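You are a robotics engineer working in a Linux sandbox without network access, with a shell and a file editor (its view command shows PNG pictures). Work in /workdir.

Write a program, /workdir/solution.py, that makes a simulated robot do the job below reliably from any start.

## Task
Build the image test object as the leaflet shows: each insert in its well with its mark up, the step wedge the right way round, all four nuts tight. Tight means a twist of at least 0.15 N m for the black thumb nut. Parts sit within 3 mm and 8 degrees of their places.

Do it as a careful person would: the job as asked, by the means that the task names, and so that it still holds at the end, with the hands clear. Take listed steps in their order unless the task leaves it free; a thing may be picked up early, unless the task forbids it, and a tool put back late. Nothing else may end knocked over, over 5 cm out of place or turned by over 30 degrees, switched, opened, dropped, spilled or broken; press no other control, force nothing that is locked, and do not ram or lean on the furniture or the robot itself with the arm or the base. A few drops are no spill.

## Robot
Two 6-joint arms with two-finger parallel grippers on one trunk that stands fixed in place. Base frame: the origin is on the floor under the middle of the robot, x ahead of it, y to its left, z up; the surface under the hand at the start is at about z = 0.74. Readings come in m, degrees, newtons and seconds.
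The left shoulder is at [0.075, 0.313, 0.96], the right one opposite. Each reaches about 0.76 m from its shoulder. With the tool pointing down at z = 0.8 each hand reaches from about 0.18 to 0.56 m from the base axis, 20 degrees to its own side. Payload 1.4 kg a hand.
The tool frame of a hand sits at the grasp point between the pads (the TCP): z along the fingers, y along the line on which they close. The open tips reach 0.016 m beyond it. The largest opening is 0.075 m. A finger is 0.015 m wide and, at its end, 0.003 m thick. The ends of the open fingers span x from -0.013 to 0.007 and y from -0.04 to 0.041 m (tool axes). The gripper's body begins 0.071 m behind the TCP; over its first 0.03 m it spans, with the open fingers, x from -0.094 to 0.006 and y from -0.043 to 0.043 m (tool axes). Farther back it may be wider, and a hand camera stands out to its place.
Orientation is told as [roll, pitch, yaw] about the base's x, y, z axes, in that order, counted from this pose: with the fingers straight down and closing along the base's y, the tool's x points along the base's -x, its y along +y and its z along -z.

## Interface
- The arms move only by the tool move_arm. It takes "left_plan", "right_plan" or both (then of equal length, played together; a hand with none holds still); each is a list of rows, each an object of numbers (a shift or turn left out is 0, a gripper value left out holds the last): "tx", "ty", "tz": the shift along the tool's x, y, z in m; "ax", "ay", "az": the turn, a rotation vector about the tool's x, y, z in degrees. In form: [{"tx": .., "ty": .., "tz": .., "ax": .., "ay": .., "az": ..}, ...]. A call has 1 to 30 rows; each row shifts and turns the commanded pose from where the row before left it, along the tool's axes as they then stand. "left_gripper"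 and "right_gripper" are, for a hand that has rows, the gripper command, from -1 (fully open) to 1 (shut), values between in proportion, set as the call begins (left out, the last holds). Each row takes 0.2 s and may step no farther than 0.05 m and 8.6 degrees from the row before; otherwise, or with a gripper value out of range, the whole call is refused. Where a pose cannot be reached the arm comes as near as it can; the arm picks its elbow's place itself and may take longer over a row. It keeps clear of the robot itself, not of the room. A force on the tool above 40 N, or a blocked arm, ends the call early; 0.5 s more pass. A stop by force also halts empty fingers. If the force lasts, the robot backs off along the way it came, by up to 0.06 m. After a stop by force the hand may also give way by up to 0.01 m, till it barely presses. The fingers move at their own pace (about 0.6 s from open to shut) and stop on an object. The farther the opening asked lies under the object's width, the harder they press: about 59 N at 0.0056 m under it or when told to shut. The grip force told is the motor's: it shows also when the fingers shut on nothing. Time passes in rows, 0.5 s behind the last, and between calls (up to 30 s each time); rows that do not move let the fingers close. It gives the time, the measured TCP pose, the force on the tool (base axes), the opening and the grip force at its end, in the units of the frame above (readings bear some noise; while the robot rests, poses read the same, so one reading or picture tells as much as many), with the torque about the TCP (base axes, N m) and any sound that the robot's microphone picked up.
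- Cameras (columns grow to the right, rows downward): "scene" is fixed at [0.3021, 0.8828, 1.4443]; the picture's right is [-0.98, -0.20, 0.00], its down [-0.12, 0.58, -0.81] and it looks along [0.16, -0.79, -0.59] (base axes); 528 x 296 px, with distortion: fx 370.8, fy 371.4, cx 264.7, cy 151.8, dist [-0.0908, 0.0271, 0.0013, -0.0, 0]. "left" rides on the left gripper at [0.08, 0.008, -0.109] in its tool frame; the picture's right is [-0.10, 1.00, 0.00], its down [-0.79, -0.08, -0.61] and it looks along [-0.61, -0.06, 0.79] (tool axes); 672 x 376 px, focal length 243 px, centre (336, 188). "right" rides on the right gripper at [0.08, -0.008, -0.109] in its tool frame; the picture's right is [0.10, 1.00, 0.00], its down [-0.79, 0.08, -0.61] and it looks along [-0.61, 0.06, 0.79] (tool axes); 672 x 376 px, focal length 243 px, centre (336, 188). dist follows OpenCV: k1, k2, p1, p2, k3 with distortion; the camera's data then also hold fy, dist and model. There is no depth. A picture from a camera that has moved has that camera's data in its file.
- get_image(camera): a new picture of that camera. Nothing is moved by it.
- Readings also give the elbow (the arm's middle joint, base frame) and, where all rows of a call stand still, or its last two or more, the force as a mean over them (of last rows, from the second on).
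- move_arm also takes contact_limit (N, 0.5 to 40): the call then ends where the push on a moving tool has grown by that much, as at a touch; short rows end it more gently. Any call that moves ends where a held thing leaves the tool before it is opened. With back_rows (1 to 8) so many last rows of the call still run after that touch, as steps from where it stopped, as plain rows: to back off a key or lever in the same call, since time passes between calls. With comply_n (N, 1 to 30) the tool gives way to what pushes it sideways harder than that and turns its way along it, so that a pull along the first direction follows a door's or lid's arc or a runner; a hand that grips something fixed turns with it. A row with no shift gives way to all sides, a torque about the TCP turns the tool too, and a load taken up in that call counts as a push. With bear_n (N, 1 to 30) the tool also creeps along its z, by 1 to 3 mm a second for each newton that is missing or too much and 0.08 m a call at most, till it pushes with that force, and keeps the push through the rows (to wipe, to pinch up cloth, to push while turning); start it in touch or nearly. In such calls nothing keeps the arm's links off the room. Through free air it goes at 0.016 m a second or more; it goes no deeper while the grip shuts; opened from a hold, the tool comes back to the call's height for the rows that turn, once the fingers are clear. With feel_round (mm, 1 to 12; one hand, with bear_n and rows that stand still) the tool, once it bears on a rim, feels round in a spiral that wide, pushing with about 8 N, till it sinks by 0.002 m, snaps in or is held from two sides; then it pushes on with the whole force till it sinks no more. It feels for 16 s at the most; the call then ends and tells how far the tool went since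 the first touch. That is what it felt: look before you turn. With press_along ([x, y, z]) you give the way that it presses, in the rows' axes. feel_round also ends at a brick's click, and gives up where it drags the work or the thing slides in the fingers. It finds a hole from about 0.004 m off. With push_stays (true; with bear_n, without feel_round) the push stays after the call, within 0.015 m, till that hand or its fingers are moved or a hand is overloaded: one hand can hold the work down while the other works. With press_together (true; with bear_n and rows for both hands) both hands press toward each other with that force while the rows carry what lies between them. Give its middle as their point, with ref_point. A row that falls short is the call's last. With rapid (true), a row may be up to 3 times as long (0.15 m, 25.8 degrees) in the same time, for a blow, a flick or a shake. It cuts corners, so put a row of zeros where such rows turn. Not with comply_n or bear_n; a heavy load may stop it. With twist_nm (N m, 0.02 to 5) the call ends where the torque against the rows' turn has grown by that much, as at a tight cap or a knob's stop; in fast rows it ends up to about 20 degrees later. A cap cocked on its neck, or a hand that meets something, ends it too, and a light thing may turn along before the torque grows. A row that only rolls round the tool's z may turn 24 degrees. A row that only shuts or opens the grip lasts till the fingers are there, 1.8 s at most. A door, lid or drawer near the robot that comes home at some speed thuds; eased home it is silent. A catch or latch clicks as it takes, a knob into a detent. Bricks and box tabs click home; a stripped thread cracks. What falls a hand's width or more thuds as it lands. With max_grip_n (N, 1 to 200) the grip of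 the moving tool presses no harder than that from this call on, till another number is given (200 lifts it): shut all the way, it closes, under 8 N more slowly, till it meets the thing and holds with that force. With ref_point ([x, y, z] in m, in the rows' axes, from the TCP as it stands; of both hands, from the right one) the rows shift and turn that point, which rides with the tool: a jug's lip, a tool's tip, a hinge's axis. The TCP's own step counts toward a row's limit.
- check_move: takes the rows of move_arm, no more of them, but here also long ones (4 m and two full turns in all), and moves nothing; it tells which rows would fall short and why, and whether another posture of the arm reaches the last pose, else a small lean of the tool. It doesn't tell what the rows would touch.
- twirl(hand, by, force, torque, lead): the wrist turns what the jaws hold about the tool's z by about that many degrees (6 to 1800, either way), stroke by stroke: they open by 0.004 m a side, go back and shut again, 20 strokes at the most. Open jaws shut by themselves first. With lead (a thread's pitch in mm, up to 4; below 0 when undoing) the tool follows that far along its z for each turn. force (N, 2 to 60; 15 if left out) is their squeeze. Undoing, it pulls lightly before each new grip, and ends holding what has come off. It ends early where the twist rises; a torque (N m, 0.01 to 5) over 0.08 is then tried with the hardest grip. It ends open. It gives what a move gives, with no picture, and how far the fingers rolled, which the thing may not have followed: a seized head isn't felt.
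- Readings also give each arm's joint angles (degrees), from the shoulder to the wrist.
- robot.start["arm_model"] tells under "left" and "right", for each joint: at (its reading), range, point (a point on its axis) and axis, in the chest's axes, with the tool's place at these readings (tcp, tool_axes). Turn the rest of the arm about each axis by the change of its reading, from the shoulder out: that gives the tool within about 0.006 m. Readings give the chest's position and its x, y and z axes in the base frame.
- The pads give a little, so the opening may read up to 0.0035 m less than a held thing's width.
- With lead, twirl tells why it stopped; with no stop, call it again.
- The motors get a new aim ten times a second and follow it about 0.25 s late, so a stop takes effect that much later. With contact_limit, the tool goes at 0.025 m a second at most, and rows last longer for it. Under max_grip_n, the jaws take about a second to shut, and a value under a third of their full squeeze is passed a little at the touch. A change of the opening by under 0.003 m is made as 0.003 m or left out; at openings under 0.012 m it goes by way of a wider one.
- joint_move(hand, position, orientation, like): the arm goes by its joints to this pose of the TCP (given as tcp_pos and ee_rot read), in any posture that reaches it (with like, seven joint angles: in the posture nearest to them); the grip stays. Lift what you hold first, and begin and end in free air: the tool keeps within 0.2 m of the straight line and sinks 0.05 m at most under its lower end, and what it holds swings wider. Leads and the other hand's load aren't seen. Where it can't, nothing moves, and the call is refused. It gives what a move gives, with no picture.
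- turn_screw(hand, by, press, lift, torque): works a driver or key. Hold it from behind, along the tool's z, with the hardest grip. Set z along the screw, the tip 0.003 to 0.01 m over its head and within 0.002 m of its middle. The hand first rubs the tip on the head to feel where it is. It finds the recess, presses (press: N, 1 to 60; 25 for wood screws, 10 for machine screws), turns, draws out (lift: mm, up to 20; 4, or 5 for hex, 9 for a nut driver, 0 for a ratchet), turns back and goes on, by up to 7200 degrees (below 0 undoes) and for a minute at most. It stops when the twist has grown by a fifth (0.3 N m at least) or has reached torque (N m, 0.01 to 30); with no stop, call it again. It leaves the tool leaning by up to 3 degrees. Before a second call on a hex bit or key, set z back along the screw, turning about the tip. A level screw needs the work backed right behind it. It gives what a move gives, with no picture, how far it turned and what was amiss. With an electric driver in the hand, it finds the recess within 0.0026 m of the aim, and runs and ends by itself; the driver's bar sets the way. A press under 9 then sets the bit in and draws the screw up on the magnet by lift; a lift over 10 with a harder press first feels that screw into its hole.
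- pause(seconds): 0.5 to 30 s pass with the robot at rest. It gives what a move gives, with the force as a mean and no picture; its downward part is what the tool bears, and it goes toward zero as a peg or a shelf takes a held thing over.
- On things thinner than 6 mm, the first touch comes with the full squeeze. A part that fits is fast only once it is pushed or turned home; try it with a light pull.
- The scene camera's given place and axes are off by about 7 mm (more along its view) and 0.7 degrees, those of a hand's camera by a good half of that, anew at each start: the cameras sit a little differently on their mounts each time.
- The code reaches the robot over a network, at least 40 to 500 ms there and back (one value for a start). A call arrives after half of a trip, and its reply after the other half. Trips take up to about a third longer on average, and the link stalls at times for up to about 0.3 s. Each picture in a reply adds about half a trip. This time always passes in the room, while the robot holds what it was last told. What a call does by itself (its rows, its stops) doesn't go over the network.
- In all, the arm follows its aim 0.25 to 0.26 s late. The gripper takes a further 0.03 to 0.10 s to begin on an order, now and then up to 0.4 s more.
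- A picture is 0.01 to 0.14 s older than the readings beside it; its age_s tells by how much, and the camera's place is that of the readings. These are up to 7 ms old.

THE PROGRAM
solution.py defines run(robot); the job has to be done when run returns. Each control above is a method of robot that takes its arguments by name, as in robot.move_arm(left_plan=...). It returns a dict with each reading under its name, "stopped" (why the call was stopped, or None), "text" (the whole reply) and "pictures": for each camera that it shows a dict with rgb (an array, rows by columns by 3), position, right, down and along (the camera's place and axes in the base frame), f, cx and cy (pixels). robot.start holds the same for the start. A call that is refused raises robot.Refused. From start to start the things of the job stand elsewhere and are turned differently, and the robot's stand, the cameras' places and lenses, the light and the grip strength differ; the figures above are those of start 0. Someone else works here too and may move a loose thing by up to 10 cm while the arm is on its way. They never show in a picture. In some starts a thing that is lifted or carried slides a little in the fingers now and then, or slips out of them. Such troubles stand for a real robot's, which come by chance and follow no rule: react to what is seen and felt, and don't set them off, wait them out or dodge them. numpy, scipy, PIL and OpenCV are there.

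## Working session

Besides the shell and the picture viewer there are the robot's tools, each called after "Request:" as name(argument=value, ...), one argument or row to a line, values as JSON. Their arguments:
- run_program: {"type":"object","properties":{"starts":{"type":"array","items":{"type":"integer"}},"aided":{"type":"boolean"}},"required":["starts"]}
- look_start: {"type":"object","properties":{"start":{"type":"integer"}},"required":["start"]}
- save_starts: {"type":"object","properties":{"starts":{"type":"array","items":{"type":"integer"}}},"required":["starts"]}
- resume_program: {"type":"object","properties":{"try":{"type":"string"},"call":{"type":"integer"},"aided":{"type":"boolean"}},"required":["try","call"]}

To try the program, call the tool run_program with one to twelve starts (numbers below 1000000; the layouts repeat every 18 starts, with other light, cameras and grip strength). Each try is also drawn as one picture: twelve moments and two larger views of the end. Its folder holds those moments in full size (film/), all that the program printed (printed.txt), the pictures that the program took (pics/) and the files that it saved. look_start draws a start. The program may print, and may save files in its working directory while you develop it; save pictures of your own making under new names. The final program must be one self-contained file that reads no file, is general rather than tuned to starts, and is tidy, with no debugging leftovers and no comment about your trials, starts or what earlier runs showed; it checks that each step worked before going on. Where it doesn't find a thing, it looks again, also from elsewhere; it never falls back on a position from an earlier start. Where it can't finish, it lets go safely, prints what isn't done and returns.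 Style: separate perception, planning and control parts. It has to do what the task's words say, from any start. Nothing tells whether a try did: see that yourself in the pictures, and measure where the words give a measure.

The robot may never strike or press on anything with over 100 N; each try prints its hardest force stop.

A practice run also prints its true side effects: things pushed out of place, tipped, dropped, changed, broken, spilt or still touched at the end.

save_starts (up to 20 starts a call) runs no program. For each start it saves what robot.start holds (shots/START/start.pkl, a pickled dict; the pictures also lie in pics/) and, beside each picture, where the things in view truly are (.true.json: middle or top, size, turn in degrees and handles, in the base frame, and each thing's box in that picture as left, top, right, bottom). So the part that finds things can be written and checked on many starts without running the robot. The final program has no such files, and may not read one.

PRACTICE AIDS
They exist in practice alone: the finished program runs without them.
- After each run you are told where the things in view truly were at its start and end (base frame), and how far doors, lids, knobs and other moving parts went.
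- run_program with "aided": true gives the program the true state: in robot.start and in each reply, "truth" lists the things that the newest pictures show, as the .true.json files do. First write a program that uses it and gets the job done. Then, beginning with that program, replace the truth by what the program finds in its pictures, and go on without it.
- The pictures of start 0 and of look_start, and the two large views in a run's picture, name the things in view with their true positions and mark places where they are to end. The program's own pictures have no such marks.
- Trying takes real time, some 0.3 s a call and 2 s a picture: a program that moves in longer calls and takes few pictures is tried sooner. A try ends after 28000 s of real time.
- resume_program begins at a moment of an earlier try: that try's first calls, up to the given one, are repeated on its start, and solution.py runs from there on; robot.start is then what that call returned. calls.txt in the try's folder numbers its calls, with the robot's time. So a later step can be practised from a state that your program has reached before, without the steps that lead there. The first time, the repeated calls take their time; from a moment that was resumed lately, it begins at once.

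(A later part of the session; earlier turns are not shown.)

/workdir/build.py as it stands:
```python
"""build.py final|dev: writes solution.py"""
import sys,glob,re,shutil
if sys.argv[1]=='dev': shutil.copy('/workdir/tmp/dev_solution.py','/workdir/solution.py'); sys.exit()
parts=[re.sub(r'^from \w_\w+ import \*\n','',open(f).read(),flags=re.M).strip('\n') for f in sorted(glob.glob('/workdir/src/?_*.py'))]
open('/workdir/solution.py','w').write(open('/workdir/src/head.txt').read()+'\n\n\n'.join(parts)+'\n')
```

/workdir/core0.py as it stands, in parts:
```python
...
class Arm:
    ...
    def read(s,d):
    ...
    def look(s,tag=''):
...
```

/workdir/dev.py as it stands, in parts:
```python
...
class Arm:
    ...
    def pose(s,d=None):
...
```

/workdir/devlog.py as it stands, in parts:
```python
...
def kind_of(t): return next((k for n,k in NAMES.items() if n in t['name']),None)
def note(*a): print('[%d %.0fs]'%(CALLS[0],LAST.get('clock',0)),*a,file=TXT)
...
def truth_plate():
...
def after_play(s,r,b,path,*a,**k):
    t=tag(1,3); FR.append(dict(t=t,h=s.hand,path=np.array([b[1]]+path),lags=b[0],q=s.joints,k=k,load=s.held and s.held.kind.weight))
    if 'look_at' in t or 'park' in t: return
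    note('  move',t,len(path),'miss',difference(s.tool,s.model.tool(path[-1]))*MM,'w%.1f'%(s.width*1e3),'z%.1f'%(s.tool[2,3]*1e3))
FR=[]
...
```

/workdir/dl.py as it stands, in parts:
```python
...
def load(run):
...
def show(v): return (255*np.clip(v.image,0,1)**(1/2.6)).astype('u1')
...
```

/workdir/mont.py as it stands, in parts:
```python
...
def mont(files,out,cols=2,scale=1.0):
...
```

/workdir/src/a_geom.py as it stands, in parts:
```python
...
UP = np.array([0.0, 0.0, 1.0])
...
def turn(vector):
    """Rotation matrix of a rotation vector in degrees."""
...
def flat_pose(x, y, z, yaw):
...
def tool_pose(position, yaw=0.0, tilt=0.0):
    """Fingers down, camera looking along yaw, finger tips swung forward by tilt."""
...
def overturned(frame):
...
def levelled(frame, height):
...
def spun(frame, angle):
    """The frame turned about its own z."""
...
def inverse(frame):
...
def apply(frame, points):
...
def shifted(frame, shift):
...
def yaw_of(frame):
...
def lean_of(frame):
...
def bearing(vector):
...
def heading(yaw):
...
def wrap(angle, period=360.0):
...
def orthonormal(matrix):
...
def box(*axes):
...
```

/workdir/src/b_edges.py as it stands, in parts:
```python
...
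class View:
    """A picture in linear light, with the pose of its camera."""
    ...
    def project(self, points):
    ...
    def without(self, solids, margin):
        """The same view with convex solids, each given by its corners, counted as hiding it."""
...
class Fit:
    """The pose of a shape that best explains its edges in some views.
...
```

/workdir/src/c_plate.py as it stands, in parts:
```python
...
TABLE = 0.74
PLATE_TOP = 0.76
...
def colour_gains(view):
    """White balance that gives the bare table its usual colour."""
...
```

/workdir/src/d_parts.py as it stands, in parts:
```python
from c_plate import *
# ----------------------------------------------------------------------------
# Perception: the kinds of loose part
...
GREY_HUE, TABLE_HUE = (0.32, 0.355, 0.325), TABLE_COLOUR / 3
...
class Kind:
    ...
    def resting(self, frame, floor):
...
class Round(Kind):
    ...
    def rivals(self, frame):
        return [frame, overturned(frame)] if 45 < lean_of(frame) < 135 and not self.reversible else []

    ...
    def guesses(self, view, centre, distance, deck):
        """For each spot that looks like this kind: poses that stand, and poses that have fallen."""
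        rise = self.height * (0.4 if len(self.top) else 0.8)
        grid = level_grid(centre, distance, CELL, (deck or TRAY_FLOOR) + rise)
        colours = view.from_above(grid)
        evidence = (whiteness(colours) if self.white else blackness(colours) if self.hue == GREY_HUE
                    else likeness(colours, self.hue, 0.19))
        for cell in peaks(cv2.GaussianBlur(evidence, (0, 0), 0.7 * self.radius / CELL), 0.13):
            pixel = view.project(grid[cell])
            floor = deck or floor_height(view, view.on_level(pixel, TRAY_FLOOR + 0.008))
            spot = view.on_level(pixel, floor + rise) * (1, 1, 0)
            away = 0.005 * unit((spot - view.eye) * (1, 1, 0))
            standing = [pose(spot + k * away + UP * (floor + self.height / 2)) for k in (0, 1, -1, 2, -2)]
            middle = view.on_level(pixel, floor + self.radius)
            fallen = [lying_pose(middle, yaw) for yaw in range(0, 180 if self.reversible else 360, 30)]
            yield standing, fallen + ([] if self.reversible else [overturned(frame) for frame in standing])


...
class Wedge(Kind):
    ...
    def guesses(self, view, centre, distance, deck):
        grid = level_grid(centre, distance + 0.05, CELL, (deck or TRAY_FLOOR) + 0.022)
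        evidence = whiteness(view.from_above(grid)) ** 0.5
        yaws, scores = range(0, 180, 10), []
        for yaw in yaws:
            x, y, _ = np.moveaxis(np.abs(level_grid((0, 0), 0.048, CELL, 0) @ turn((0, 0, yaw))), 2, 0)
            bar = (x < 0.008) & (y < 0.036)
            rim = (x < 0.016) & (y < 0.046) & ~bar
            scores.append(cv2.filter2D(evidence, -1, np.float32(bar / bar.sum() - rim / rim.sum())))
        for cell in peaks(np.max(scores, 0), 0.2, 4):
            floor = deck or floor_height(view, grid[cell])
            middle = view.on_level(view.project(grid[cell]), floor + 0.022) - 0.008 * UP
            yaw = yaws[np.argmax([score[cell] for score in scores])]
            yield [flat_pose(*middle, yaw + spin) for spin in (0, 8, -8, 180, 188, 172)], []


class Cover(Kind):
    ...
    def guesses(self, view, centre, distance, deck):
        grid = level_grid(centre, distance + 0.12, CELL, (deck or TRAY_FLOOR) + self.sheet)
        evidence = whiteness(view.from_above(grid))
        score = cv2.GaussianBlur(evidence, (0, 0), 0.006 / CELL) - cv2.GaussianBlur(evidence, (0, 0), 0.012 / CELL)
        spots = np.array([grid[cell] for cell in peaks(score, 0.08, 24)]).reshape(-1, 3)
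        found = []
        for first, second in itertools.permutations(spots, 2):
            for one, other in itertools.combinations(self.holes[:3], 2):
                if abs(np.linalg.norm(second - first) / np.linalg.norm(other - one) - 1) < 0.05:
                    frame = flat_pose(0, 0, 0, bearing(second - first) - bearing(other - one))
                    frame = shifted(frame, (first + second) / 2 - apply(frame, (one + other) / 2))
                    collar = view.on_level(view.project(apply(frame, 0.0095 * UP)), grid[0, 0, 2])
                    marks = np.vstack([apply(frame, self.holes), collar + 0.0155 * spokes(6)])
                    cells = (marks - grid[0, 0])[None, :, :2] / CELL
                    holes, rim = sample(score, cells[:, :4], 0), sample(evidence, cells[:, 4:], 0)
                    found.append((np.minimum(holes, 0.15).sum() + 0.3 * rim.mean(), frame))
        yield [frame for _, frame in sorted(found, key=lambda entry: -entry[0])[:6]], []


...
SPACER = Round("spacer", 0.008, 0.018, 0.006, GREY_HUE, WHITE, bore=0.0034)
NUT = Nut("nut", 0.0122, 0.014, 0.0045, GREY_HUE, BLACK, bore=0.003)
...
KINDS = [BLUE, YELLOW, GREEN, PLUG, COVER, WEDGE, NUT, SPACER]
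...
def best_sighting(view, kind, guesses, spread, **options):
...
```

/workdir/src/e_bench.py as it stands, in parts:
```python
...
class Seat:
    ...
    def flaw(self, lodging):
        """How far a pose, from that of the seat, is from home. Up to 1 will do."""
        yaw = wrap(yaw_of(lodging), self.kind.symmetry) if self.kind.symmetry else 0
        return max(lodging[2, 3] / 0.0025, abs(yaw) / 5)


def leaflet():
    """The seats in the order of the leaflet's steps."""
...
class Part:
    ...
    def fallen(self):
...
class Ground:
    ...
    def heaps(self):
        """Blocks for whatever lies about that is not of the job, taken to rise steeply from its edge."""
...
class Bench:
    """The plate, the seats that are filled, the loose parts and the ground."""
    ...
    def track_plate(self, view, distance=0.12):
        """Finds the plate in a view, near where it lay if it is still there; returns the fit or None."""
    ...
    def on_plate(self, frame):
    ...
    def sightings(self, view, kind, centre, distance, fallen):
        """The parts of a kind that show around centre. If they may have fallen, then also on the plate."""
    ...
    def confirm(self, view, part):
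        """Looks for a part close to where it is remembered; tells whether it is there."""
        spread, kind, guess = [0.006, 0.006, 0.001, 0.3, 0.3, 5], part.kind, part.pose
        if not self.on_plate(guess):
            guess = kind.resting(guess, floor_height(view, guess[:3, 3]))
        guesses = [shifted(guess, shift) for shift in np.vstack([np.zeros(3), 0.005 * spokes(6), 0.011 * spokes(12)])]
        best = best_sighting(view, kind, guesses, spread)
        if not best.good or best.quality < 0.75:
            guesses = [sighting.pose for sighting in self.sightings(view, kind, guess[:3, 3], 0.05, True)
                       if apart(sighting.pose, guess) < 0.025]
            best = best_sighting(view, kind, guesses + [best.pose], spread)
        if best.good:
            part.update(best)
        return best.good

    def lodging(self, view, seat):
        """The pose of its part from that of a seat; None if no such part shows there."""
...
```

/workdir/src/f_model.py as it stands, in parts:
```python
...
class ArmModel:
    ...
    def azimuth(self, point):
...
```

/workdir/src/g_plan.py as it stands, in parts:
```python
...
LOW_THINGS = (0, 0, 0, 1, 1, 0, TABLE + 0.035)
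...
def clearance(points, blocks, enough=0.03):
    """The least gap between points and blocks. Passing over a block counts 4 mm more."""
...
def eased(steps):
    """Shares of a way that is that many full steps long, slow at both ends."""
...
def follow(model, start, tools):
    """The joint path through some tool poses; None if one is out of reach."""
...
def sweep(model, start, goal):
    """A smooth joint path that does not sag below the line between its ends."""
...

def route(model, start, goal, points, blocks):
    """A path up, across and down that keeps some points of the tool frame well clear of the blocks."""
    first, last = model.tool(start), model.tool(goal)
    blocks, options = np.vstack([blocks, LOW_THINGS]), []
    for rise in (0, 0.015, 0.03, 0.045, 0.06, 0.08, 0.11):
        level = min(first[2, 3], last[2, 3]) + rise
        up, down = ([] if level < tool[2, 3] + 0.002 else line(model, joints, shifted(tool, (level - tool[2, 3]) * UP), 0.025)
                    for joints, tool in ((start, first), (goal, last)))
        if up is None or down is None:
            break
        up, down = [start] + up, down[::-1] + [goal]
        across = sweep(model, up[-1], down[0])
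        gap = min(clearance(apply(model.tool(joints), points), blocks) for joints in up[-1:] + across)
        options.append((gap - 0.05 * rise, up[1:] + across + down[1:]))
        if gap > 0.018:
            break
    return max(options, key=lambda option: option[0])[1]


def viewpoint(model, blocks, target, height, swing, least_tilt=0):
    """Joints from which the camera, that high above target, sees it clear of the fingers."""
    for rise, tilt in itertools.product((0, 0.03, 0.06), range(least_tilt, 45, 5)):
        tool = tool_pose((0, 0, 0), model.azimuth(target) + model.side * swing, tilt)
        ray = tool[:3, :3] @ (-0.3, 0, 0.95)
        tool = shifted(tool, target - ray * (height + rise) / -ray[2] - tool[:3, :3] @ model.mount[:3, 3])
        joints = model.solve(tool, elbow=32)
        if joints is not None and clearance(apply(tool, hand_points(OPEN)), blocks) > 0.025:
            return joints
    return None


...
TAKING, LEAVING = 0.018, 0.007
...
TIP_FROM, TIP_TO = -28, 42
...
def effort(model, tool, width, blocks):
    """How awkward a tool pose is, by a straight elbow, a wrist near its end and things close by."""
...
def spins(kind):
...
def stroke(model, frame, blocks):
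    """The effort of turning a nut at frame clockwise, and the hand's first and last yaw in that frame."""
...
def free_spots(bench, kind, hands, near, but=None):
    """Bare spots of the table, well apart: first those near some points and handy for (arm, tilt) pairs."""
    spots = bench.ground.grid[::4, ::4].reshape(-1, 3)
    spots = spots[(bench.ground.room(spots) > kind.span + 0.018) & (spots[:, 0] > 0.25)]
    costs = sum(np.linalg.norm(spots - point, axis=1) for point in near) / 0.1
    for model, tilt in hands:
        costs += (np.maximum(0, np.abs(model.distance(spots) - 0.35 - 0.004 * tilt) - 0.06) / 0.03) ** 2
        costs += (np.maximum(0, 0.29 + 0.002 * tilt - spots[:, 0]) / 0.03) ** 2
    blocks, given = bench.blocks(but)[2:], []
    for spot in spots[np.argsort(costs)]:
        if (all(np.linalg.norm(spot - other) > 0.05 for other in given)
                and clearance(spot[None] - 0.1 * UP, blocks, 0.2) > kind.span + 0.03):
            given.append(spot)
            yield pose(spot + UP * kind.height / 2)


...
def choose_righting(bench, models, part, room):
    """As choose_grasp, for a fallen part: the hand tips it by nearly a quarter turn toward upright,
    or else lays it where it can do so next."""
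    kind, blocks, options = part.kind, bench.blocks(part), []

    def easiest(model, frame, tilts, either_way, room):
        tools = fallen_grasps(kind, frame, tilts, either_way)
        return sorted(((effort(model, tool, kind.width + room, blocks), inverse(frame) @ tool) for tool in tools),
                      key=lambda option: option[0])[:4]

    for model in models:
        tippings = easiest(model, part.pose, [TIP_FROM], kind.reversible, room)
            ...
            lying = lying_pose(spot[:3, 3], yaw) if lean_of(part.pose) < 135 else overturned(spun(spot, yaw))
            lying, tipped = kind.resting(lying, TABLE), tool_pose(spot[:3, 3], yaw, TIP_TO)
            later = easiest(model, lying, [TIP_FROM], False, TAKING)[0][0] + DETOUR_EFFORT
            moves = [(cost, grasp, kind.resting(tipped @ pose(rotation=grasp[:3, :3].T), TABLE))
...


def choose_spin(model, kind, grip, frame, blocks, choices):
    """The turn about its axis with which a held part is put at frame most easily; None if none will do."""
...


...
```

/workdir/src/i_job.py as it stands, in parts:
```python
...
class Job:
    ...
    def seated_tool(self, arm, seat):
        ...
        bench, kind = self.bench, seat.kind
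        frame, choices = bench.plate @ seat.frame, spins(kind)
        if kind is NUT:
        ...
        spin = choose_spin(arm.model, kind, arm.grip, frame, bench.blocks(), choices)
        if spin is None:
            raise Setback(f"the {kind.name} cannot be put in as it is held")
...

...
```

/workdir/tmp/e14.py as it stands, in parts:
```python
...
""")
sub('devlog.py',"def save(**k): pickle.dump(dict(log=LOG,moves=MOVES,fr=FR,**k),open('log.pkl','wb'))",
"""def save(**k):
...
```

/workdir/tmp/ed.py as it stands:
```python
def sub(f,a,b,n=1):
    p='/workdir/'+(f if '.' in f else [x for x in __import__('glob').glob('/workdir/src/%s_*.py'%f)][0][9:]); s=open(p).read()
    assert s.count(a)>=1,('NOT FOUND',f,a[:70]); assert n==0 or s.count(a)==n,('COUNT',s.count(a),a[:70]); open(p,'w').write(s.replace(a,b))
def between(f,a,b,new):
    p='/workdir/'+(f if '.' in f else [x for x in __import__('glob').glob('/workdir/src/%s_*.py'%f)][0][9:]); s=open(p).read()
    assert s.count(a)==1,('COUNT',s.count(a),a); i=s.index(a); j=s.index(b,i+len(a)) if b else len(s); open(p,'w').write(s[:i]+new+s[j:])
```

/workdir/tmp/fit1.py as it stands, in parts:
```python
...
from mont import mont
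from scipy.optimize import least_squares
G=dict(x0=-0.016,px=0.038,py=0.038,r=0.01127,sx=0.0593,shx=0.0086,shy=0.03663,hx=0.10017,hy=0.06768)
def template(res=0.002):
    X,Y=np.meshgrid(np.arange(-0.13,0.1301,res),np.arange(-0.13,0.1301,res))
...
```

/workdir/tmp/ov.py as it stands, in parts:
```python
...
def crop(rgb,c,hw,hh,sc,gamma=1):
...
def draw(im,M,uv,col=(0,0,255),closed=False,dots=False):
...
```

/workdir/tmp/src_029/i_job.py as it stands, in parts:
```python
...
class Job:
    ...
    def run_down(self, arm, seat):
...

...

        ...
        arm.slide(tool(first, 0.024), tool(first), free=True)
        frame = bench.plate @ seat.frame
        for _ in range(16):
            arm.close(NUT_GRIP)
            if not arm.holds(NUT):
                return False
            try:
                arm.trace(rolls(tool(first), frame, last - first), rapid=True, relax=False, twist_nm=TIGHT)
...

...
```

View /workdir/tmp/m.png

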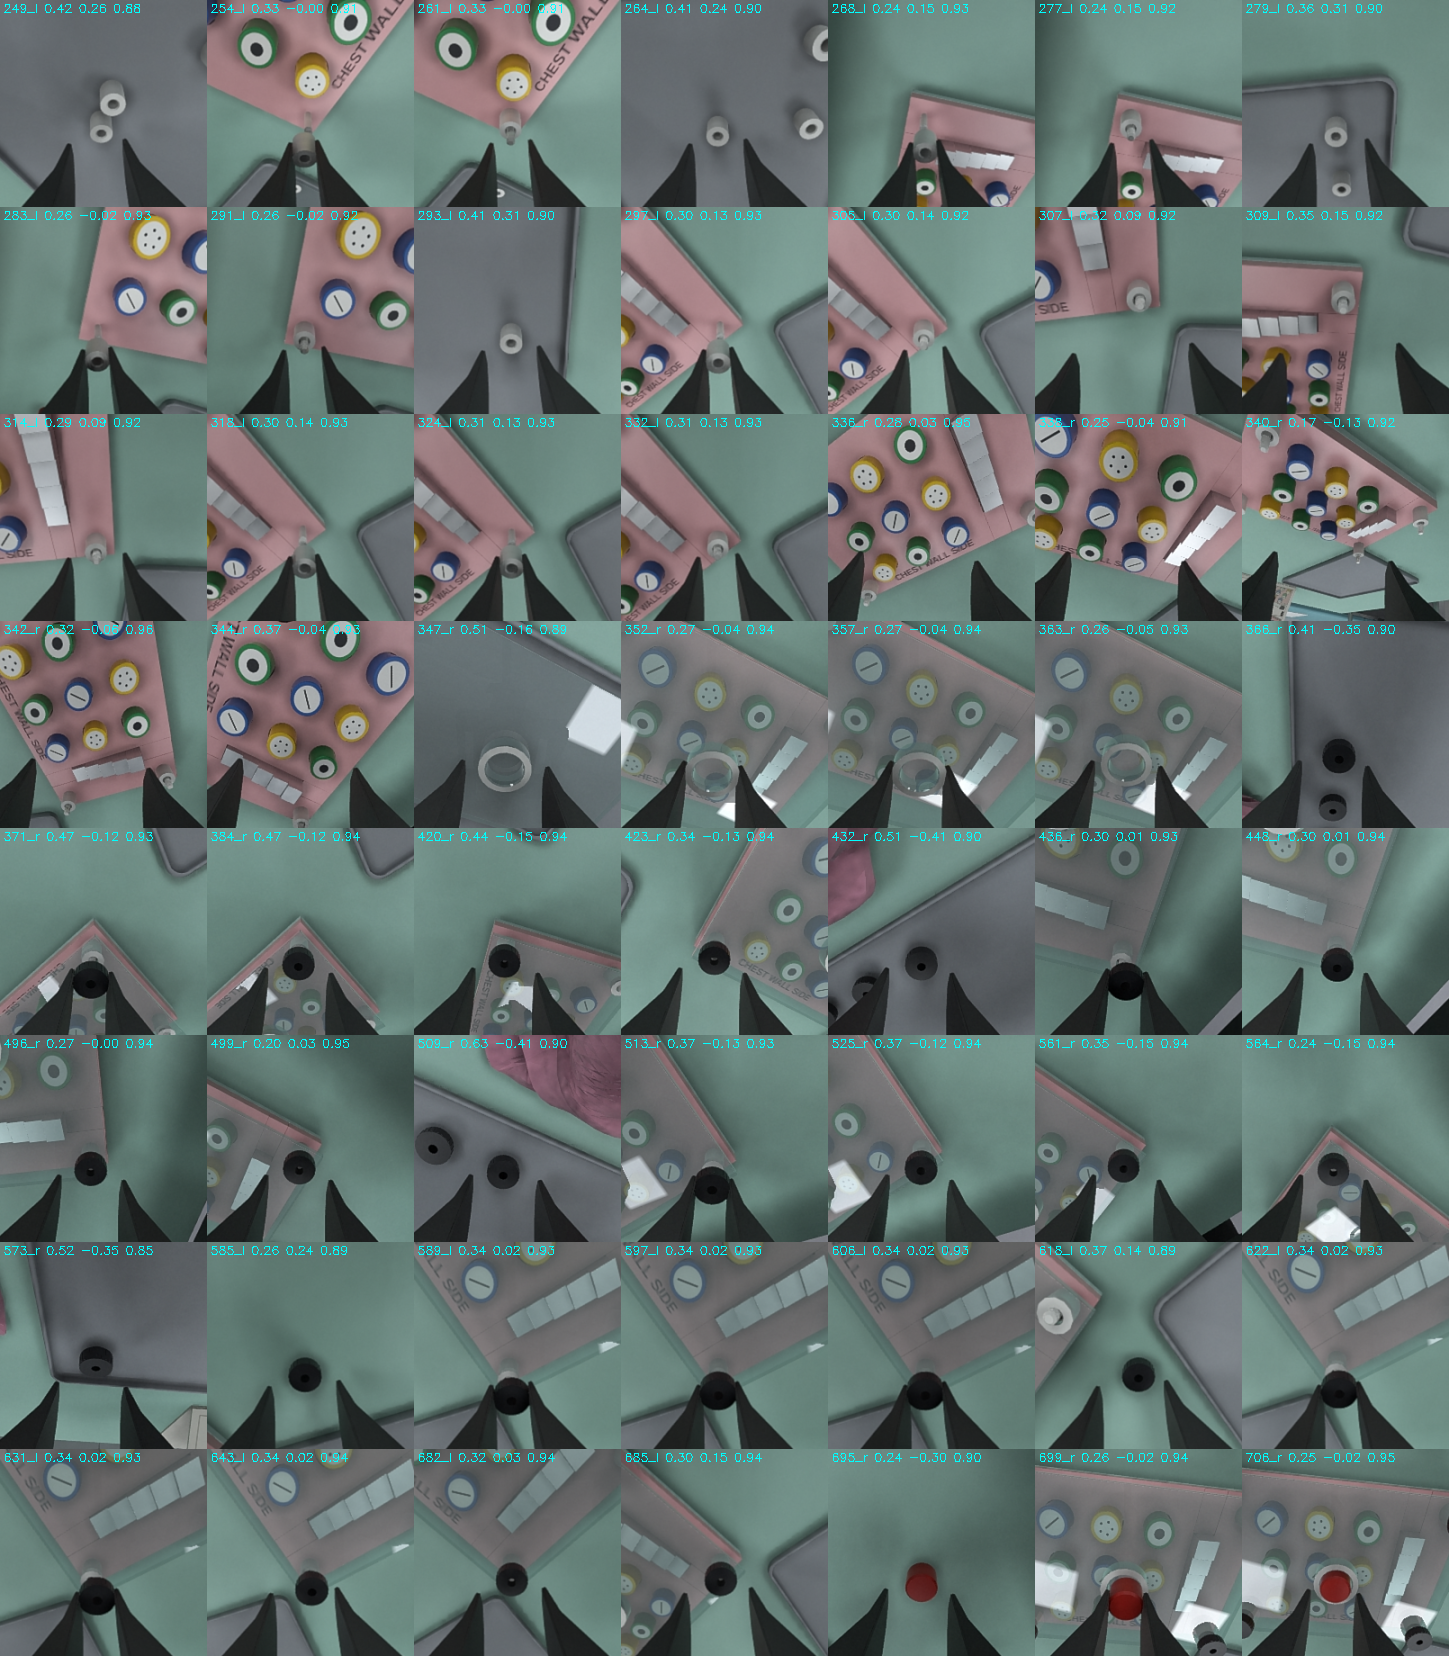

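```bash
cd /workdir && cat > tmp/e15.py <<'E'
from ed import *
between('g',"def route(model","def viewpoint(",'''def lift(model, start, level):
    """A path that raises the tool to a level, and draws it in where the arm would not reach that high."""
    tool, path, drawn = model.tool(start), [start], 0.0
    rise, inward = level - tool[2, 3], -heading(model.azimuth(tool[:3, 3]))
    for share in eased(rise / 0.025) if rise > 0.002 else []:
        while not (step := follow(model, path[-1], [shifted(tool, share * rise * UP + drawn * inward)])):
            drawn += 0.004
            if drawn > share * rise:
                return None
        path += step
    return path


def route(model, start, goal, points, blocks):
    """A path up, across and down that keeps some points of the tool frame well clear of the blocks."""
    lowest = min(model.tool(joints)[2, 3] for joints in (start, goal))
    blocks, options = np.vstack([blocks, LOW_THINGS]), []
    for rise in (0, 0.015, 0.03, 0.045, 0.06, 0.08, 0.1, 0.12, 0.15):
        up, down = (lift(model, joints, lowest + rise) for joints in (start, goal))
        if up is None or down is None:
            break
        across = sweep(model, up[-1], down[-1])
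        gap = min(clearance(apply(model.tool(joints), points), blocks) for joints in up[-1:] + across)
        options.append((gap - 0.05 * rise if gap > 0 else rise - 1, up[1:] + across + down[-2::-1]))
        if gap > 0.018:
            break
    return max(options, key=lambda option: option[0])[1]


''')
sub('g',"""    blocks, given = bench.blocks(but)[2:], []
""","""    heaps = np.array([heap[:2] for heap in bench.ground.heaps() if heap[6] > TABLE + 0.08] or [(0, 0)])
    costs += (np.maximum(0, 0.17 - cdist(spots[:, :2], heaps).min(1)) / 0.025) ** 2
    blocks, given = bench.blocks(but)[2:], []
""")
sub('g','''"""Bare spots of the table, well apart: first those near some points and handy for (arm, tilt) pairs."""''',
'''"""Bare spots of the table, well apart: first those near some points, handy for (arm, tilt) pairs and
    far from tall things."""''')
sub('a',"from scipy.optimize import least_squares\n","from scipy.optimize import least_squares\nfrom scipy.spatial.distance import cdist\n")
between('i',"""        frame, choices = bench.plate @ seat.frame, spins(kind)""","""        if spin is None:""","""        frame = bench.plate @ seat.frame
        if kind is NUT:
            spin = stroke(arm.model, frame, bench.blocks())[1] - bearing(inverse(arm.grip)[:3, 1]) + 90
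        else:
            spin = choose_spin(arm.model, kind, arm.grip, frame, bench.blocks())
""")
between('g',"def choose_spin(","# ------",'''def choose_spin(model, kind, grip, frame, blocks):
    """The turn about its axis with which a held part is put at frame most easily; None if none will do."""
    cost, spin = min((effort(model, spun(frame, spin) @ inverse(grip), kind.width + LEAVING, blocks), spin)
                     for spin in spins(kind))
    return spin if cost < math.inf else None


''')
sub('e',"return max(lodging[2, 3] / 0.0025, abs(yaw) / 5)","return max(lodging[2, 3] / (0.004 if self.kind is SPACER else 0.0025), abs(yaw) / 5)")
# tilted poses
sub('d','''"""For each spot that looks like this kind: poses that stand, and poses that have fallen."""''','''"""For each spot that looks like this kind: poses that stand, that have fallen, and that lean on something."""''')
sub('d',"""            yield standing, fallen + ([] if self.reversible else [overturned(frame) for frame in standing])
""","""            leaning = [frame @ pose(rotation=turn((0, tip, 0))) for frame in fallen for tip in (-65, -30, 30, 65)]
            yield standing, fallen + ([] if self.reversible else [overturned(frame) for frame in standing]), leaning
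""")
sub('d',"yield [flat_pose(*middle, yaw + spin) for spin in (0, 8, -8, 180, 188, 172)], []","yield [[flat_pose(*middle, yaw + spin) for spin in (0, 8, -8, 180, 188, 172)]]")
sub('d',"yield [frame for _, frame in sorted(found, key=lambda entry: -entry[0])[:6]], []","yield [[frame for _, frame in sorted(found, key=lambda entry: -entry[0])[:6]]]")
between('d',"""    found = []
    for likely, unlikely""",None,"""    spreads = [[0.006, 0.006, 0.002, 0.3, 0.3, 6], [0.006, 0.006, 0.002, 0.3, 0.3, 20], [0.006] * 3 + [15, 15, 20]]
    found = []
    for groups in kind.guesses(view, centre, distance, deck):
        best = None
        for guesses, spread, least in zip(groups if fallen else groups[:1], spreads, (0, 0.7, 0.8)):
            other = best_sighting(view, kind, guesses, spread)
            if other and other.good and other.quality > least and (not best or other.score > best.score):
                best = other
            if best and best.quality > 0.85:
                break
        found += [best] if best else []
    return found
""")
sub('g',"""            lying, tipped = kind.resting(lying, TABLE), tool_pose(spot[:3, 3], yaw, TIP_TO)
""","""            lying, tipped = kind.resting(lying, TABLE), tool_pose(spot[:3, 3], yaw, min(TIP_FROM + tip, TIP_TO))
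""")
sub('g',"""    kind, blocks, options = part.kind, bench.blocks(part), []

    def easiest""","""    kind, blocks, options = part.kind, bench.blocks(part), []
    tip = lean_of(part.pose) - 90 * (lean_of(part.pose) > 100)

    def easiest""")
sub('devlog.py',"""    note('  move',t,""","""    if ('screw' in t or 'press<put' in t) and s.held and s.held.kind is NUT and os.path.exists('/workdir/tmp/drift'): drift(s)
    note('  move',t,""")
sub('devlog.py',"FR=[]\n","""FR=[]
def drift(arm):
    arm.look(); tp=truth_plate(); T=LAST['get_image'].get('truth') or []; ch=['  .']*6
    for t in T:
        for i,s in enumerate(leaflet()[:6]):
            if kind_of(t) is s.kind and np.linalg.norm(apply(inverse(tp),t['centre'])-s.frame[:3,3])<.005: ch[i]='%3d'%round(wrap(t['yaw']-yaw_of(tp),s.kind.symmetry))
    note('  drift',*ch,'plate',tp[:2,3]*1e3,round(yaw_of(tp)),'F',arm.reply[arm.hand+'_contact_force'])
""")
E
(cd tmp && python3 e15.py) && touch tmp/drift && cat > tmp/t1.py <<'E'
from dl import *
import json
# t1 RUN kind nfilled n...: find a fallen part in a try's own pictures
K={k.name.split()[0][:4]:k for k in KINDS}; k=K[sys.argv[2]]; ims=[]
for n in sys.argv[4:]:
    f=glob.glob('runs/%s*/pics/%03d_*.png'%(sys.argv[1],int(n)))[0]; j=json.load(open(f[:-3]+'json')); j['rgb']=cv2.imread(f)[:,:,::-1]
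    cam=pose(j['position'],orthonormal(np.array([j['right'],j['down'],j['along']]).T)); v=View(j,cam); v=View(j,cam,colour_gains(v))
    b=Bench(); b.filled=b.seats[:int(sys.argv[3])]; fit=b.track_plate(v,.2)
    if not fit: print(n,'no plate'); continue
    b.plate=levelled(fit.pose,PLATE_TOP); v.camera=b.plate@inverse(fit.pose)@cam
    v=v.without([apply(b.plate@s.frame,s.kind.corners) for s in b.filled],1); t=time.time(); S=b.sightings(v,k,b.plate[:3,3],.1,True)
    for s in S:
        P=inverse(b.plate)@s.pose; print(n,'q%.2f c%.2f'%(s.quality,s.colour),P[:3,3]*1e3,'lean %.0f toward %.0f'%(lean_of(P),bearing(P[:3,2])),'%.1fs'%(time.time()-t))
    if not S: print(n,'none')
E
./r t1 032_start24 blue 1 116 119 122 141 145 148 150 218 221 362
```

```text
116 none
119 none
122 none
141 none
145 q0.88 c0.97 [-15.62   2.35   8.15] lean 49 toward 90 0.5s
148 q0.80 c0.93 [-15.28   2.9    4.63] lean 45 toward 91 0.5s
150 none
218 q0.93 c0.98 [-28.35 120.64  -5.51] lean 0 toward -64 0.7s
218 q0.83 c0.86 [-15.54   2.78   5.64] lean 40 toward 91 0.7s
221 none
362 none
```

```bash
cd /workdir && python3 - <<'E'
s=open('tmp/t1.py').read()
s+='''    G=list(k.guesses(v,b.plate[:3,3],.07,PLATE_TOP))
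    if not G: print('  no peaks'); continue
    for g,sp in zip(G[0],[[0.006, 0.006, 0.002, 0.3, 0.3, 6], [0.006, 0.006, 0.002, 0.3, 0.3, 20], [0.006] * 3 + [15, 15, 20]]):
        s=best_sighting(v,k,g,sp); P=inverse(b.plate)@s.pose; print('     q%.2f c%.2f s%.0f'%(s.quality,s.colour,s.score),P[:3,3]*1e3,'lean %.0f toward %.0f'%(lean_of(P),bearing(P[:3,2])))
    f=Fit([v],k.shape,s.pose,[1e-5]*3+[.01]*3); m=f.matches[0]; im,M=crop(show(v),v.project(s.pose[:3,3]),36,36,4); uv=v.project(apply(f.pose,m.local))
    draw(im,M,uv[f.agree>.5],(0,255,0),dots=True); draw(im,M,uv[f.agree<=.5],(0,0,255),dots=True); ims.append(im)
mont(ims,'tmp/m.png',5,1)
'''
open('tmp/t2.py','w').write(s)
E
./r t2 032_start24 blue 1 116 119 122 141 145 148 150 218 221 362
```

```text
116 none
     q0.25 c0.64 s-5 [-17.4   -1.88  13.84] lean 0 toward -141
     q0.51 c0.88 s16 [-17.59   1.45  10.2 ] lean 90 toward 68
     q0.78 c0.96 s44 [-14.13   3.62   4.5 ] lean 137 toward -86
119 none
     q0.29 c0.48 s-2 [-16.07  -2.92  13.67] lean 0 toward -27
     q0.63 c0.89 s27 [-15.74   1.52   7.78] lean 90 toward 86
     q0.75 c0.94 s40 [-15.29   2.79   4.78] lean 46 toward 91
122 none
     q0.14 c0.00 s-0 [-29.18   0.09  13.79] lean 0 toward -94
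     q0.57 c0.67 s16 [-18.93   1.78  11.39] lean 90 toward -119
     q0.75 c0.97 s42 [-17.06   2.4    9.9 ] lean 47 toward 92
141 none
     q0.14 c0.00 s-0 [-16.63  -3.63  14.21] lean 0 toward 66
     q0.50 c1.00 s10 [-16.47  -3.86  13.96] lean 180 toward -155
     q0.65 c1.00 s32 [-16.07  -4.1    9.99] lean 174 toward -25
145 q0.88 c0.97 [-15.62   2.35   8.15] lean 49 toward 90 0.5s
     q0.55 c0.00 s0 [-15.56  -3.78  14.17] lean 0 toward 55
     q0.50 c1.00 s10 [-16.33  -4.02  13.83] lean 180 toward -175
     q0.88 c0.97 s55 [-15.62   2.35   8.15] lean 49 toward 90
148 q0.80 c0.93 [-15.28   2.9    4.63] lean 45 toward 91 0.5s
     q0.29 c0.26 s-1 [-16.14  -6.8   14.19] lean 0 toward 147
     q0.62 c0.89 s26 [-15.8    1.18   8.5 ] lean 90 toward 85
     q0.80 c0.93 s45 [-15.28   2.9    4.63] lean 45 toward 91
150 none
     q0.35 c0.53 s1 [-17.22  -3.39  15.67] lean 0 toward 55
     q0.55 c0.65 s15 [-18.28   2.01  10.49] lean 90 toward 61
     q0.70 c0.99 s37 [-16.61   2.45   8.76] lean 48 toward 91
218 q0.93 c0.98 [-28.35 120.64  -5.51] lean 0 toward -64 0.7s
218 q0.83 c0.86 [-15.54   2.78   5.64] lean 40 toward 91 0.7s
     q0.28 c0.26 s-1 [-16.21  -6.07  13.15] lean 0 toward -159
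     q0.59 c0.88 s23 [-15.99   1.44   8.39] lean 90 toward 85
     q0.83 c0.86 s43 [-15.54   2.78   5.64] lean 40 toward 91
221 none
     q0.12 c0.00 s-0 [-29.73  -0.83  14.1 ] lean 0 toward 108
     q0.50 c0.67 s11 [-18.88   2.26  11.21] lean 90 toward 60
     q0.75 c0.98 s43 [-16.71   2.69   8.83] lean 46 toward 91
362 none
     q0.55 c0.00 s0 [-15.    -5.34  14.09] lean 0 toward -172
     q0.60 c1.00 s27 [-14.92  -5.6   13.81] lean 180 toward 27
     q0.78 c0.89 s41 [-15.25   1.16   8.64] lean 60 toward 90
```

View /workdir/tmp/m.png

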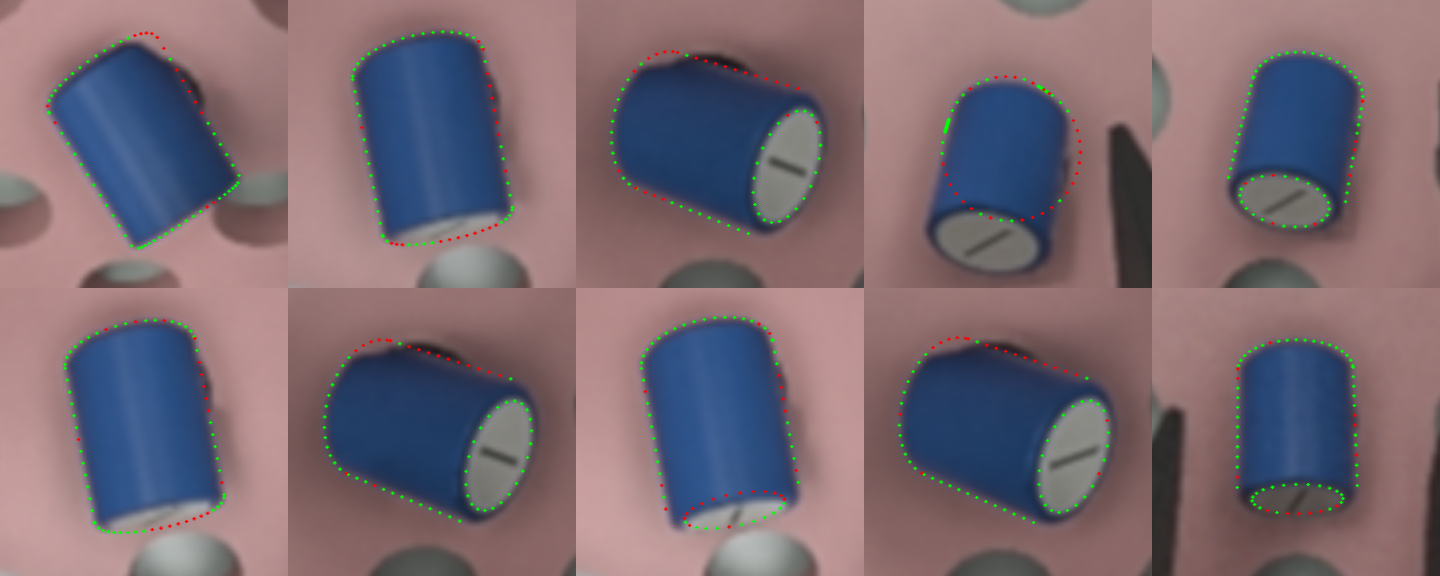

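```bash
cd /workdir && cat > tmp/e16.py <<'E'
from ed import *
sub('d',"""            leaning = [frame @ pose(rotation=turn((0, tip, 0))) for frame in fallen for tip in (-65, -30, 30, 65)]
""","""            leaning = [frame @ pose(rotation=turn((0, tip, 0))) @ pose(shift * UP)
                       for frame in fallen for tip, shift in box((-60, -30, 30, 60), (0, 0.005))]
""")
sub('d',"""        for guesses, spread, least in zip(groups if fallen else groups[:1], spreads, (0, 0.7, 0.8)):""","""        for guesses, spread, least in zip(groups if fallen else groups[:1], spreads, qualities):""")
sub('d',"""    found = []
    for groups in""","""    found, qualities = [], (0, 0.7, 0.8 if kind.hue == GREY_HUE else 0.68)
    for groups in""")
sub('d',"if 45 < lean_of(frame) < 135 and not self.reversible else []","if 25 < lean_of(frame) < 155 and not self.reversible else []")
sub('e',"""        if not self.on_plate(guess):
            guess = kind.resting""","""        if abs(wrap(lean_of(guess), 90)) > 4:
            spread = [0.006, 0.006, 0.004, 6, 6, 6]
        elif not self.on_plate(guess):
            guess = kind.resting""")
E
(cd tmp && python3 e16.py) && ./r t1 032_start24 blue 1 116 119 122 141 145 148 150 218 221 362 && python3 build.py dev && echo '{}' > tmp/cfg.json
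```

```text
116 q0.81 c0.96 [-14.08   3.66   4.46] lean 137 toward -85 0.8s
119 q0.75 c0.94 [-15.29   2.79   4.78] lean 46 toward 91 0.8s
122 q0.72 c0.99 [-17.02   2.41   9.71] lean 47 toward 91 0.8s
141 q0.87 c0.99 [-15.61   2.27   9.76] lean 47 toward 90 0.8s
145 q0.91 c0.97 [-15.65   2.3    8.89] lean 48 toward 90 0.8s
148 q0.80 c0.93 [-15.28   2.9    4.63] lean 45 toward 91 0.8s
150 q0.74 c1.00 [-17.5   -2.33   5.63] lean 152 toward -24 0.8s
218 q0.93 c0.98 [-28.35 120.64  -5.51] lean 0 toward -64 1.2s
218 q0.79 c0.88 [-15.8    1.09   8.98] lean 45 toward 90 1.2s
221 q0.75 c0.98 [-16.52   2.82   8.27] lean 46 toward 90 1.2s
362 q0.83 c0.91 [-15.27   1.16   8.73] lean 60 toward 90 0.8s
```

Request:
run_program(
  starts=[23,24],
  aided=true,
)

```text
start 23: the program ran to its end; ended at 1260 s after 626 calls; force stops 0; side effects: none; picture: runs/033_start23/film.png
truly, at the start (base frame, m): pink insert plate middle [0.462, -0.017, 0.766], turned 108.0 degrees; blue fibre insert middle [0.545, 0.24, 0.758], turned -90.0 degrees; yellow speck insert middle [0.649, 0.306, 0.758], turned -90.0 degrees; green mass insert middle [0.597, 0.174, 0.758], turned -90.0 degrees; green mass insert middle [0.649, 0.24, 0.758], turned -90.0 degrees; blue fibre insert middle [0.597, 0.306, 0.758], turned -90.0 degrees; yellow speck insert middle [0.545, 0.174, 0.758], turned -90.0 degrees; yellow speck insert middle [0.597, 0.24, 0.758], turned -90.0 degrees; green mass insert middle [0.545, 0.306, 0.758], turned -90.0 degrees; blue fibre insert middle [0.649, 0.174, 0.758], turned -90.0 degrees; step wedge middle [0.441, 0.204, 0.758], turned 0.0 degrees; clear cover plate middle [0.545, -0.226, 0.753], turned 0.0 degrees; red contrast plug middle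 [0.282, -0.229, 0.751], turned 0.0 degrees; white spacer middle [0.493, 0.306, 0.753], turned -90.0 degrees; white spacer middle [0.493, 0.24, 0.753], turned -90.0 degrees; white spacer middle [0.493, 0.174, 0.753], turned -90.0 degrees
truly, at the end (base frame, m): pink insert plate middle [0.331, 0.007, 0.766], turned 101.0 degrees; blue fibre insert middle [0.304, -0.053, 0.764], turned 103.0 degrees; yellow speck insert middle [0.378, -0.038, 0.764], turned -99.0 degrees; green mass insert middle [0.289, 0.022, 0.764], turned 117.0 degrees; green mass insert middle [0.372, -0.001, 0.764], turned -177.0 degrees; blue fibre insert middle [0.364, 0.036, 0.764], turned -77.0 degrees; yellow speck insert middle [0.296, -0.015, 0.764], turned 176.0 degrees; yellow speck insert middle [0.327, 0.029, 0.764], turned 175.0 degrees; green mass insert middle [0.342, -0.046, 0.764], turned -117.0 degrees; blue fibre insert middle [0.334, -0.008, 0.764], turned -75.0 degrees; step wedge middle [0.32, 0.066, 0.764], turned 101.0 degrees; clear cover plate middle [0.331, 0.008, 0.788], turned 100.0 degrees; red contrast plug middle [0.331, 0.007, 0.795], turned -27.0 degrees; white spacer middle [0.368, 0.101, 0.77], turned -126.0 degrees; white spacer middle [0.263, 0.082, 0.77], turned -149.0 degrees; white spacer middle [0.4, -0.068, 0.77], turned -111.0 degrees
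Trying again: the green insert is not where it was.

start 24: the program ran to its end; ended at 1444 s after 629 calls; force stops 0; side effects: none; picture: runs/033_start24/film.png
truly, at the start (base frame, m): pink insert plate middle [0.504, 0.044, 0.766], turned -93.0 degrees; blue fibre insert middle [0.551, 0.277, 0.758], turned -91.0 degrees; yellow speck insert middle [0.656, 0.34, 0.758], turned -91.0 degrees; green mass insert middle [0.601, 0.21, 0.758], turned -91.0 degrees; green mass insert middle [0.655, 0.274, 0.758], turned -91.0 degrees; blue fibre insert middle [0.604, 0.342, 0.758], turned -91.0 degrees; yellow speck insert middle [0.549, 0.211, 0.758], turned -91.0 degrees; yellow speck insert middle [0.603, 0.276, 0.758], turned -91.0 degrees; green mass insert middle [0.552, 0.343, 0.758], turned -91.0 degrees; blue fibre insert middle [0.653, 0.208, 0.758], turned -91.0 degrees; step wedge middle [0.446, 0.243, 0.758], turned -1.0 degrees; clear cover plate middle [0.561, -0.168, 0.753], turned -1.0 degrees; red contrast plug middle [0.33, -0.184, 0.751], turned 27.0 degrees; white spacer middle [0.501, 0.344, 0.753], turned -91.0 degrees; white spacer middle [0.499, 0.278, 0.753], turned -91.0 degrees; white spacer middle [0.497, 0.212, 0.753], turned -91.0 degrees
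truly, at the end (base frame, m): pink insert plate middle [0.336, -0.026, 0.766], turned -92.0 degrees; blue fibre insert middle [0.375, 0.026, 0.764], turned -92.0 degrees; yellow speck insert middle [0.3, 0.029, 0.764], turned -161.0 degrees; green mass insert middle [0.372, -0.05, 0.764], turned -166.0 degrees; green mass insert middle [0.298, -0.009, 0.764], turned 177.0 degrees; blue fibre insert middle [0.297, -0.046, 0.764], turned 80.0 degrees; yellow speck insert middle [0.374, -0.012, 0.764], turned -16.0 degrees; yellow speck insert middle [0.335, -0.048, 0.764], turned -168.0 degrees; green mass insert middle [0.337, 0.028, 0.764], turned -29.0 degrees; blue fibre insert middle [0.336, -0.01, 0.764], turned -81.0 degrees; step wedge middle [0.333, -0.085, 0.764], turned -92.0 degrees; clear cover plate middle [0.335, -0.026, 0.788], turned 88.0 degrees; red contrast plug middle [0.335, -0.026, 0.795], turned 26.0 degrees; white spacer middle [0.278, -0.11, 0.77], turned -165.0 degrees; white spacer middle [0.386, -0.113, 0.77], turned -146.0 degrees; white spacer middle [0.285, 0.062, 0.77], turned -125.0 degrees
Trying again: the yellow insert is not where it was.
Trying again: the cover is not where it was.
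Trying again: the nut is not tight yet.
```

```bash
cd /workdir; ./lg 033 "drift|CONTACT nut|THREAD|PRINT" 110; ./r y1 033_start23 033_start24
```

```text
== /workdir/runs/033_start23/dev.txt
[155 298s] PRINT Trying again: the green is not where it was.
[305 606s] drift -1 -1 0 0 0 0 plate [330. 6.] 100 F [-0.2, 0.8, 5.2]
[305 606s] CONTACT nut -1.5 off [0.7 2.7]
[307 610s] drift 3 3 1 2 4 16 plate [332. 5.] 99 F [-0.5, -2.7, 3.1]
[309 614s] drift 3 3 1 2 4 16 plate [332. 5.] 99 F [2.1, -0.5, 2.1]
[311 616s] drift 3 4 1 2 4 16 plate [332. 5.] 99 F [-1.6, 0.5, -4.9]
[313 617s] drift 3 4 1 2 4 16 plate [332. 5.] 99 F [-1.8, 0.2, -0.8]
[313 617s] THREADED True
[372 744s] drift 3 3 1 1 3 15 plate [333. 6.] 100 F [-1.1, -1.1, 6.2]
[372 744s] CONTACT nut -2.3 off [-1.8 0.4]
[374 749s] drift 3 3 1 1 3 15 plate [333. 6.] 100 F [-1.2, -3.2, 3.6]
[376 751s] drift 3 3 1 1 3 15 plate [333. 6.] 100 F [0.8, 1.0, 2.5]
[378 753s] drift 4 4 2 2 3 16 plate [333. 6.] 100 F [1.2, 1.2, -5.5]
[380 755s] drift 4 4 2 2 3 16 plate [332. 6.] 100 F [-0.7, -1.1, 0.9]
[380 755s] THREADED True
[448 892s] drift 3 3 2 3 3 15 plate [333. 6.] 100 F [0.7, -0.7, 6.1]
[448 892s] CONTACT nut -3.5 off [-1.6 0.3]
[450 897s] drift 3 3 2 3 3 15 plate [333. 6.] 100 F [-1.3, -1.2, 3.8]
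[452 900s] drift 3 3 2 3 3 15 plate [333. 6.] 100 F [2.7, 2.0, 2.7]
[454 902s] drift 3 3 2 3 3 15 plate [332. 5.] 100 F [0.3, 1.2, -4.6]
[456 904s] drift 3 3 2 3 3 15 plate [332. 5.] 100 F [0.6, -0.7, -0.1]
[456 904s] THREADED True
[525 1059s] drift 3 5 3 3 2 16 plate [332. 7.] 100 F [0.9, -1.1, 8.0]
[525 1059s] CONTACT nut -0.9 off [0.6 0.2]
[527 1064s] drift 3 5 3 3 2 16 plate [332. 7.] 100 F [3.1, -0.9, 1.6]
[529 1067s] drift 3 5 3 3 2 16 plate [332. 7.] 100 F [3.0, -3.5, 1.3]
[531 1069s] drift 3 5 3 3 2 16 plate [332. 7.] 100 F [-3.1, 2.6, -0.3]
[531 1069s] THREADED False
[537 1083s] drift 3 5 3 3 2 16 plate [332. 7.] 100 F [-1.4, 0.9, 8.3]
[537 1083s] CONTACT nut 2.0 off [-0.3 -0.]
[539 1088s] drift 3 5 3 3 2 16 plate [332. 7.] 100 F [0.6, 0.4, 1.1]
[541 1091s] drift 3 5 3 3 2 16 plate [332. 7.] 100 F [2.7, -3.2, 1.4]
[543 1093s] drift 3 5 3 3 2 16 plate [332. 7.] 100 F [-0.4, 0.1, 0.5]
[543 1093s] THREADED False
[549 1107s] drift 3 5 3 3 2 16 plate [332. 7.] 100 F [-1.9, 0.7, 8.6]
[549 1107s] CONTACT nut 0.8 off [-0.9 1.1]
[551 1112s] drift 3 5 3 3 2 16 plate [332. 7.] 100 F [1.9, -0.2, 1.1]
[553 1115s] drift 3 4 2 3 2 16 plate [333. 6.] 100 F [3.9, -3.8, 1.4]
[555 1117s] drift 3 4 3 3 2 16 plate [331. 7.] 101 F [0.3, -1.2, -5.4]
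[557 1118s] drift 3 4 3 3 2 16 plate [331. 7.] 101 F [0.6, -0.6, 1.5]
[557 1118s] THREADED True
== /workdir/runs/033_start24/dev.txt
[112 244s] PRINT Trying again: the yellow is not where it was.
[277 629s] PRINT Trying again: the cover is not where it was.
[305 692s] drift 0 -1 -3 0 -2 -1 plate [338. -25.] -92 F [0.7, 1.3, 5.8]
[305 692s] CONTACT nut -1.3 off [-1.3 3.2]
[307 698s] drift 0 8 -7 1 -4 3 plate [337. -24.] -92 F [-0.3, -0.1, 2.1]
[309 701s] drift 0 8 -7 1 -4 3 plate [337. -24.] -92 F [3.9, 4.5, 1.6]
[311 704s] drift 0 8 -7 1 -3 3 plate [337. -25.] -92 F [0.4, 3.0, -3.3]
[313 706s] drift 0 8 -7 1 -3 3 plate [337. -25.] -92 F [1.1, 0.9, 1.1]
[313 706s] THREADED True
[378 860s] drift 0 11 -8 4 -4 3 plate [337. -24.] -92 F [-1.4, -0.7, 5.4]
[378 860s] CONTACT nut -0.8 off [0.7 -1.]
[380 865s] drift 0 11 -8 4 -4 3 plate [337. -24.] -92 F [-0.8, -1.8, 3.4]
[382 869s] drift 0 11 -8 4 -4 3 plate [337. -24.] -92 F [3.6, 1.7, 2.3]
[384 872s] drift 0 11 -8 4 -4 3 plate [336. -25.] -93 F [1.8, 1.3, -5.6]
[386 874s] drift 0 11 -8 4 -4 3 plate [336. -25.] -93 F [1.2, 0.0, 1.0]
[386 874s] THREADED True
[455 1046s] drift 0 11 -8 3 -4 3 plate [337. -24.] -92 F [0.4, 1.1, 7.9]
[455 1046s] CONTACT nut -0.7 off [-1.2 0.3]
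[457 1051s] drift 0 11 -8 3 -4 3 plate [337. -24.] -92 F [-0.2, -0.3, 1.5]
[459 1055s] drift 0 11 -8 3 -4 3 plate [337. -24.] -92 F [3.0, -3.3, 0.8]
[461 1058s] drift 1 12 -8 4 -4 3 plate [336. -23.] -92 F [0.0, -0.4, -4.2]
[463 1060s] drift 1 12 -8 4 -4 3 plate [336. -23.] -92 F [0.5, -0.2, 0.9]
[463 1060s] THREADED True
[509 1186s] PRINT Trying again: the nut is not tight yet.
[551 1275s] drift 0 11 -8 4 -4 3 plate [336. -24.] -92 F [-1.2, 0.4, 9.3]
[551 1275s] CONTACT nut -1.4 off [-0.6 1.5]
[553 1280s] drift 0 11 -8 4 -4 3 plate [336. -24.] -92 F [-0.3, -1.5, 3.3]
[555 1284s] drift 0 11 -8 4 -4 3 plate [336. -24.] -92 F [2.8, 2.1, 2.9]
[557 1287s] drift 0 12 -8 5 -4 3 plate [336. -26.] -92 F [-0.5, -0.5, -5.6]
[559 1289s] drift 0 11 -8 4 -4 3 plate [336. -26.] -92 F [2.0, 0.5, 0.4]
[559 1289s] THREADED True
033_start23
   307 trace<press 15 0:3 1:3 3:2 4:4 5:16
   378 slide<screw 16 2:2
   525 trace<press 18 1:5 4:2
033_start24
   110 inspect<finish 3 2:-3
   141 inspect<finish 5 4:-2
   307 trace<press 15 1:8 2:-7 4:-4 5:3
   378 trace<press 16 1:11 3:4
```

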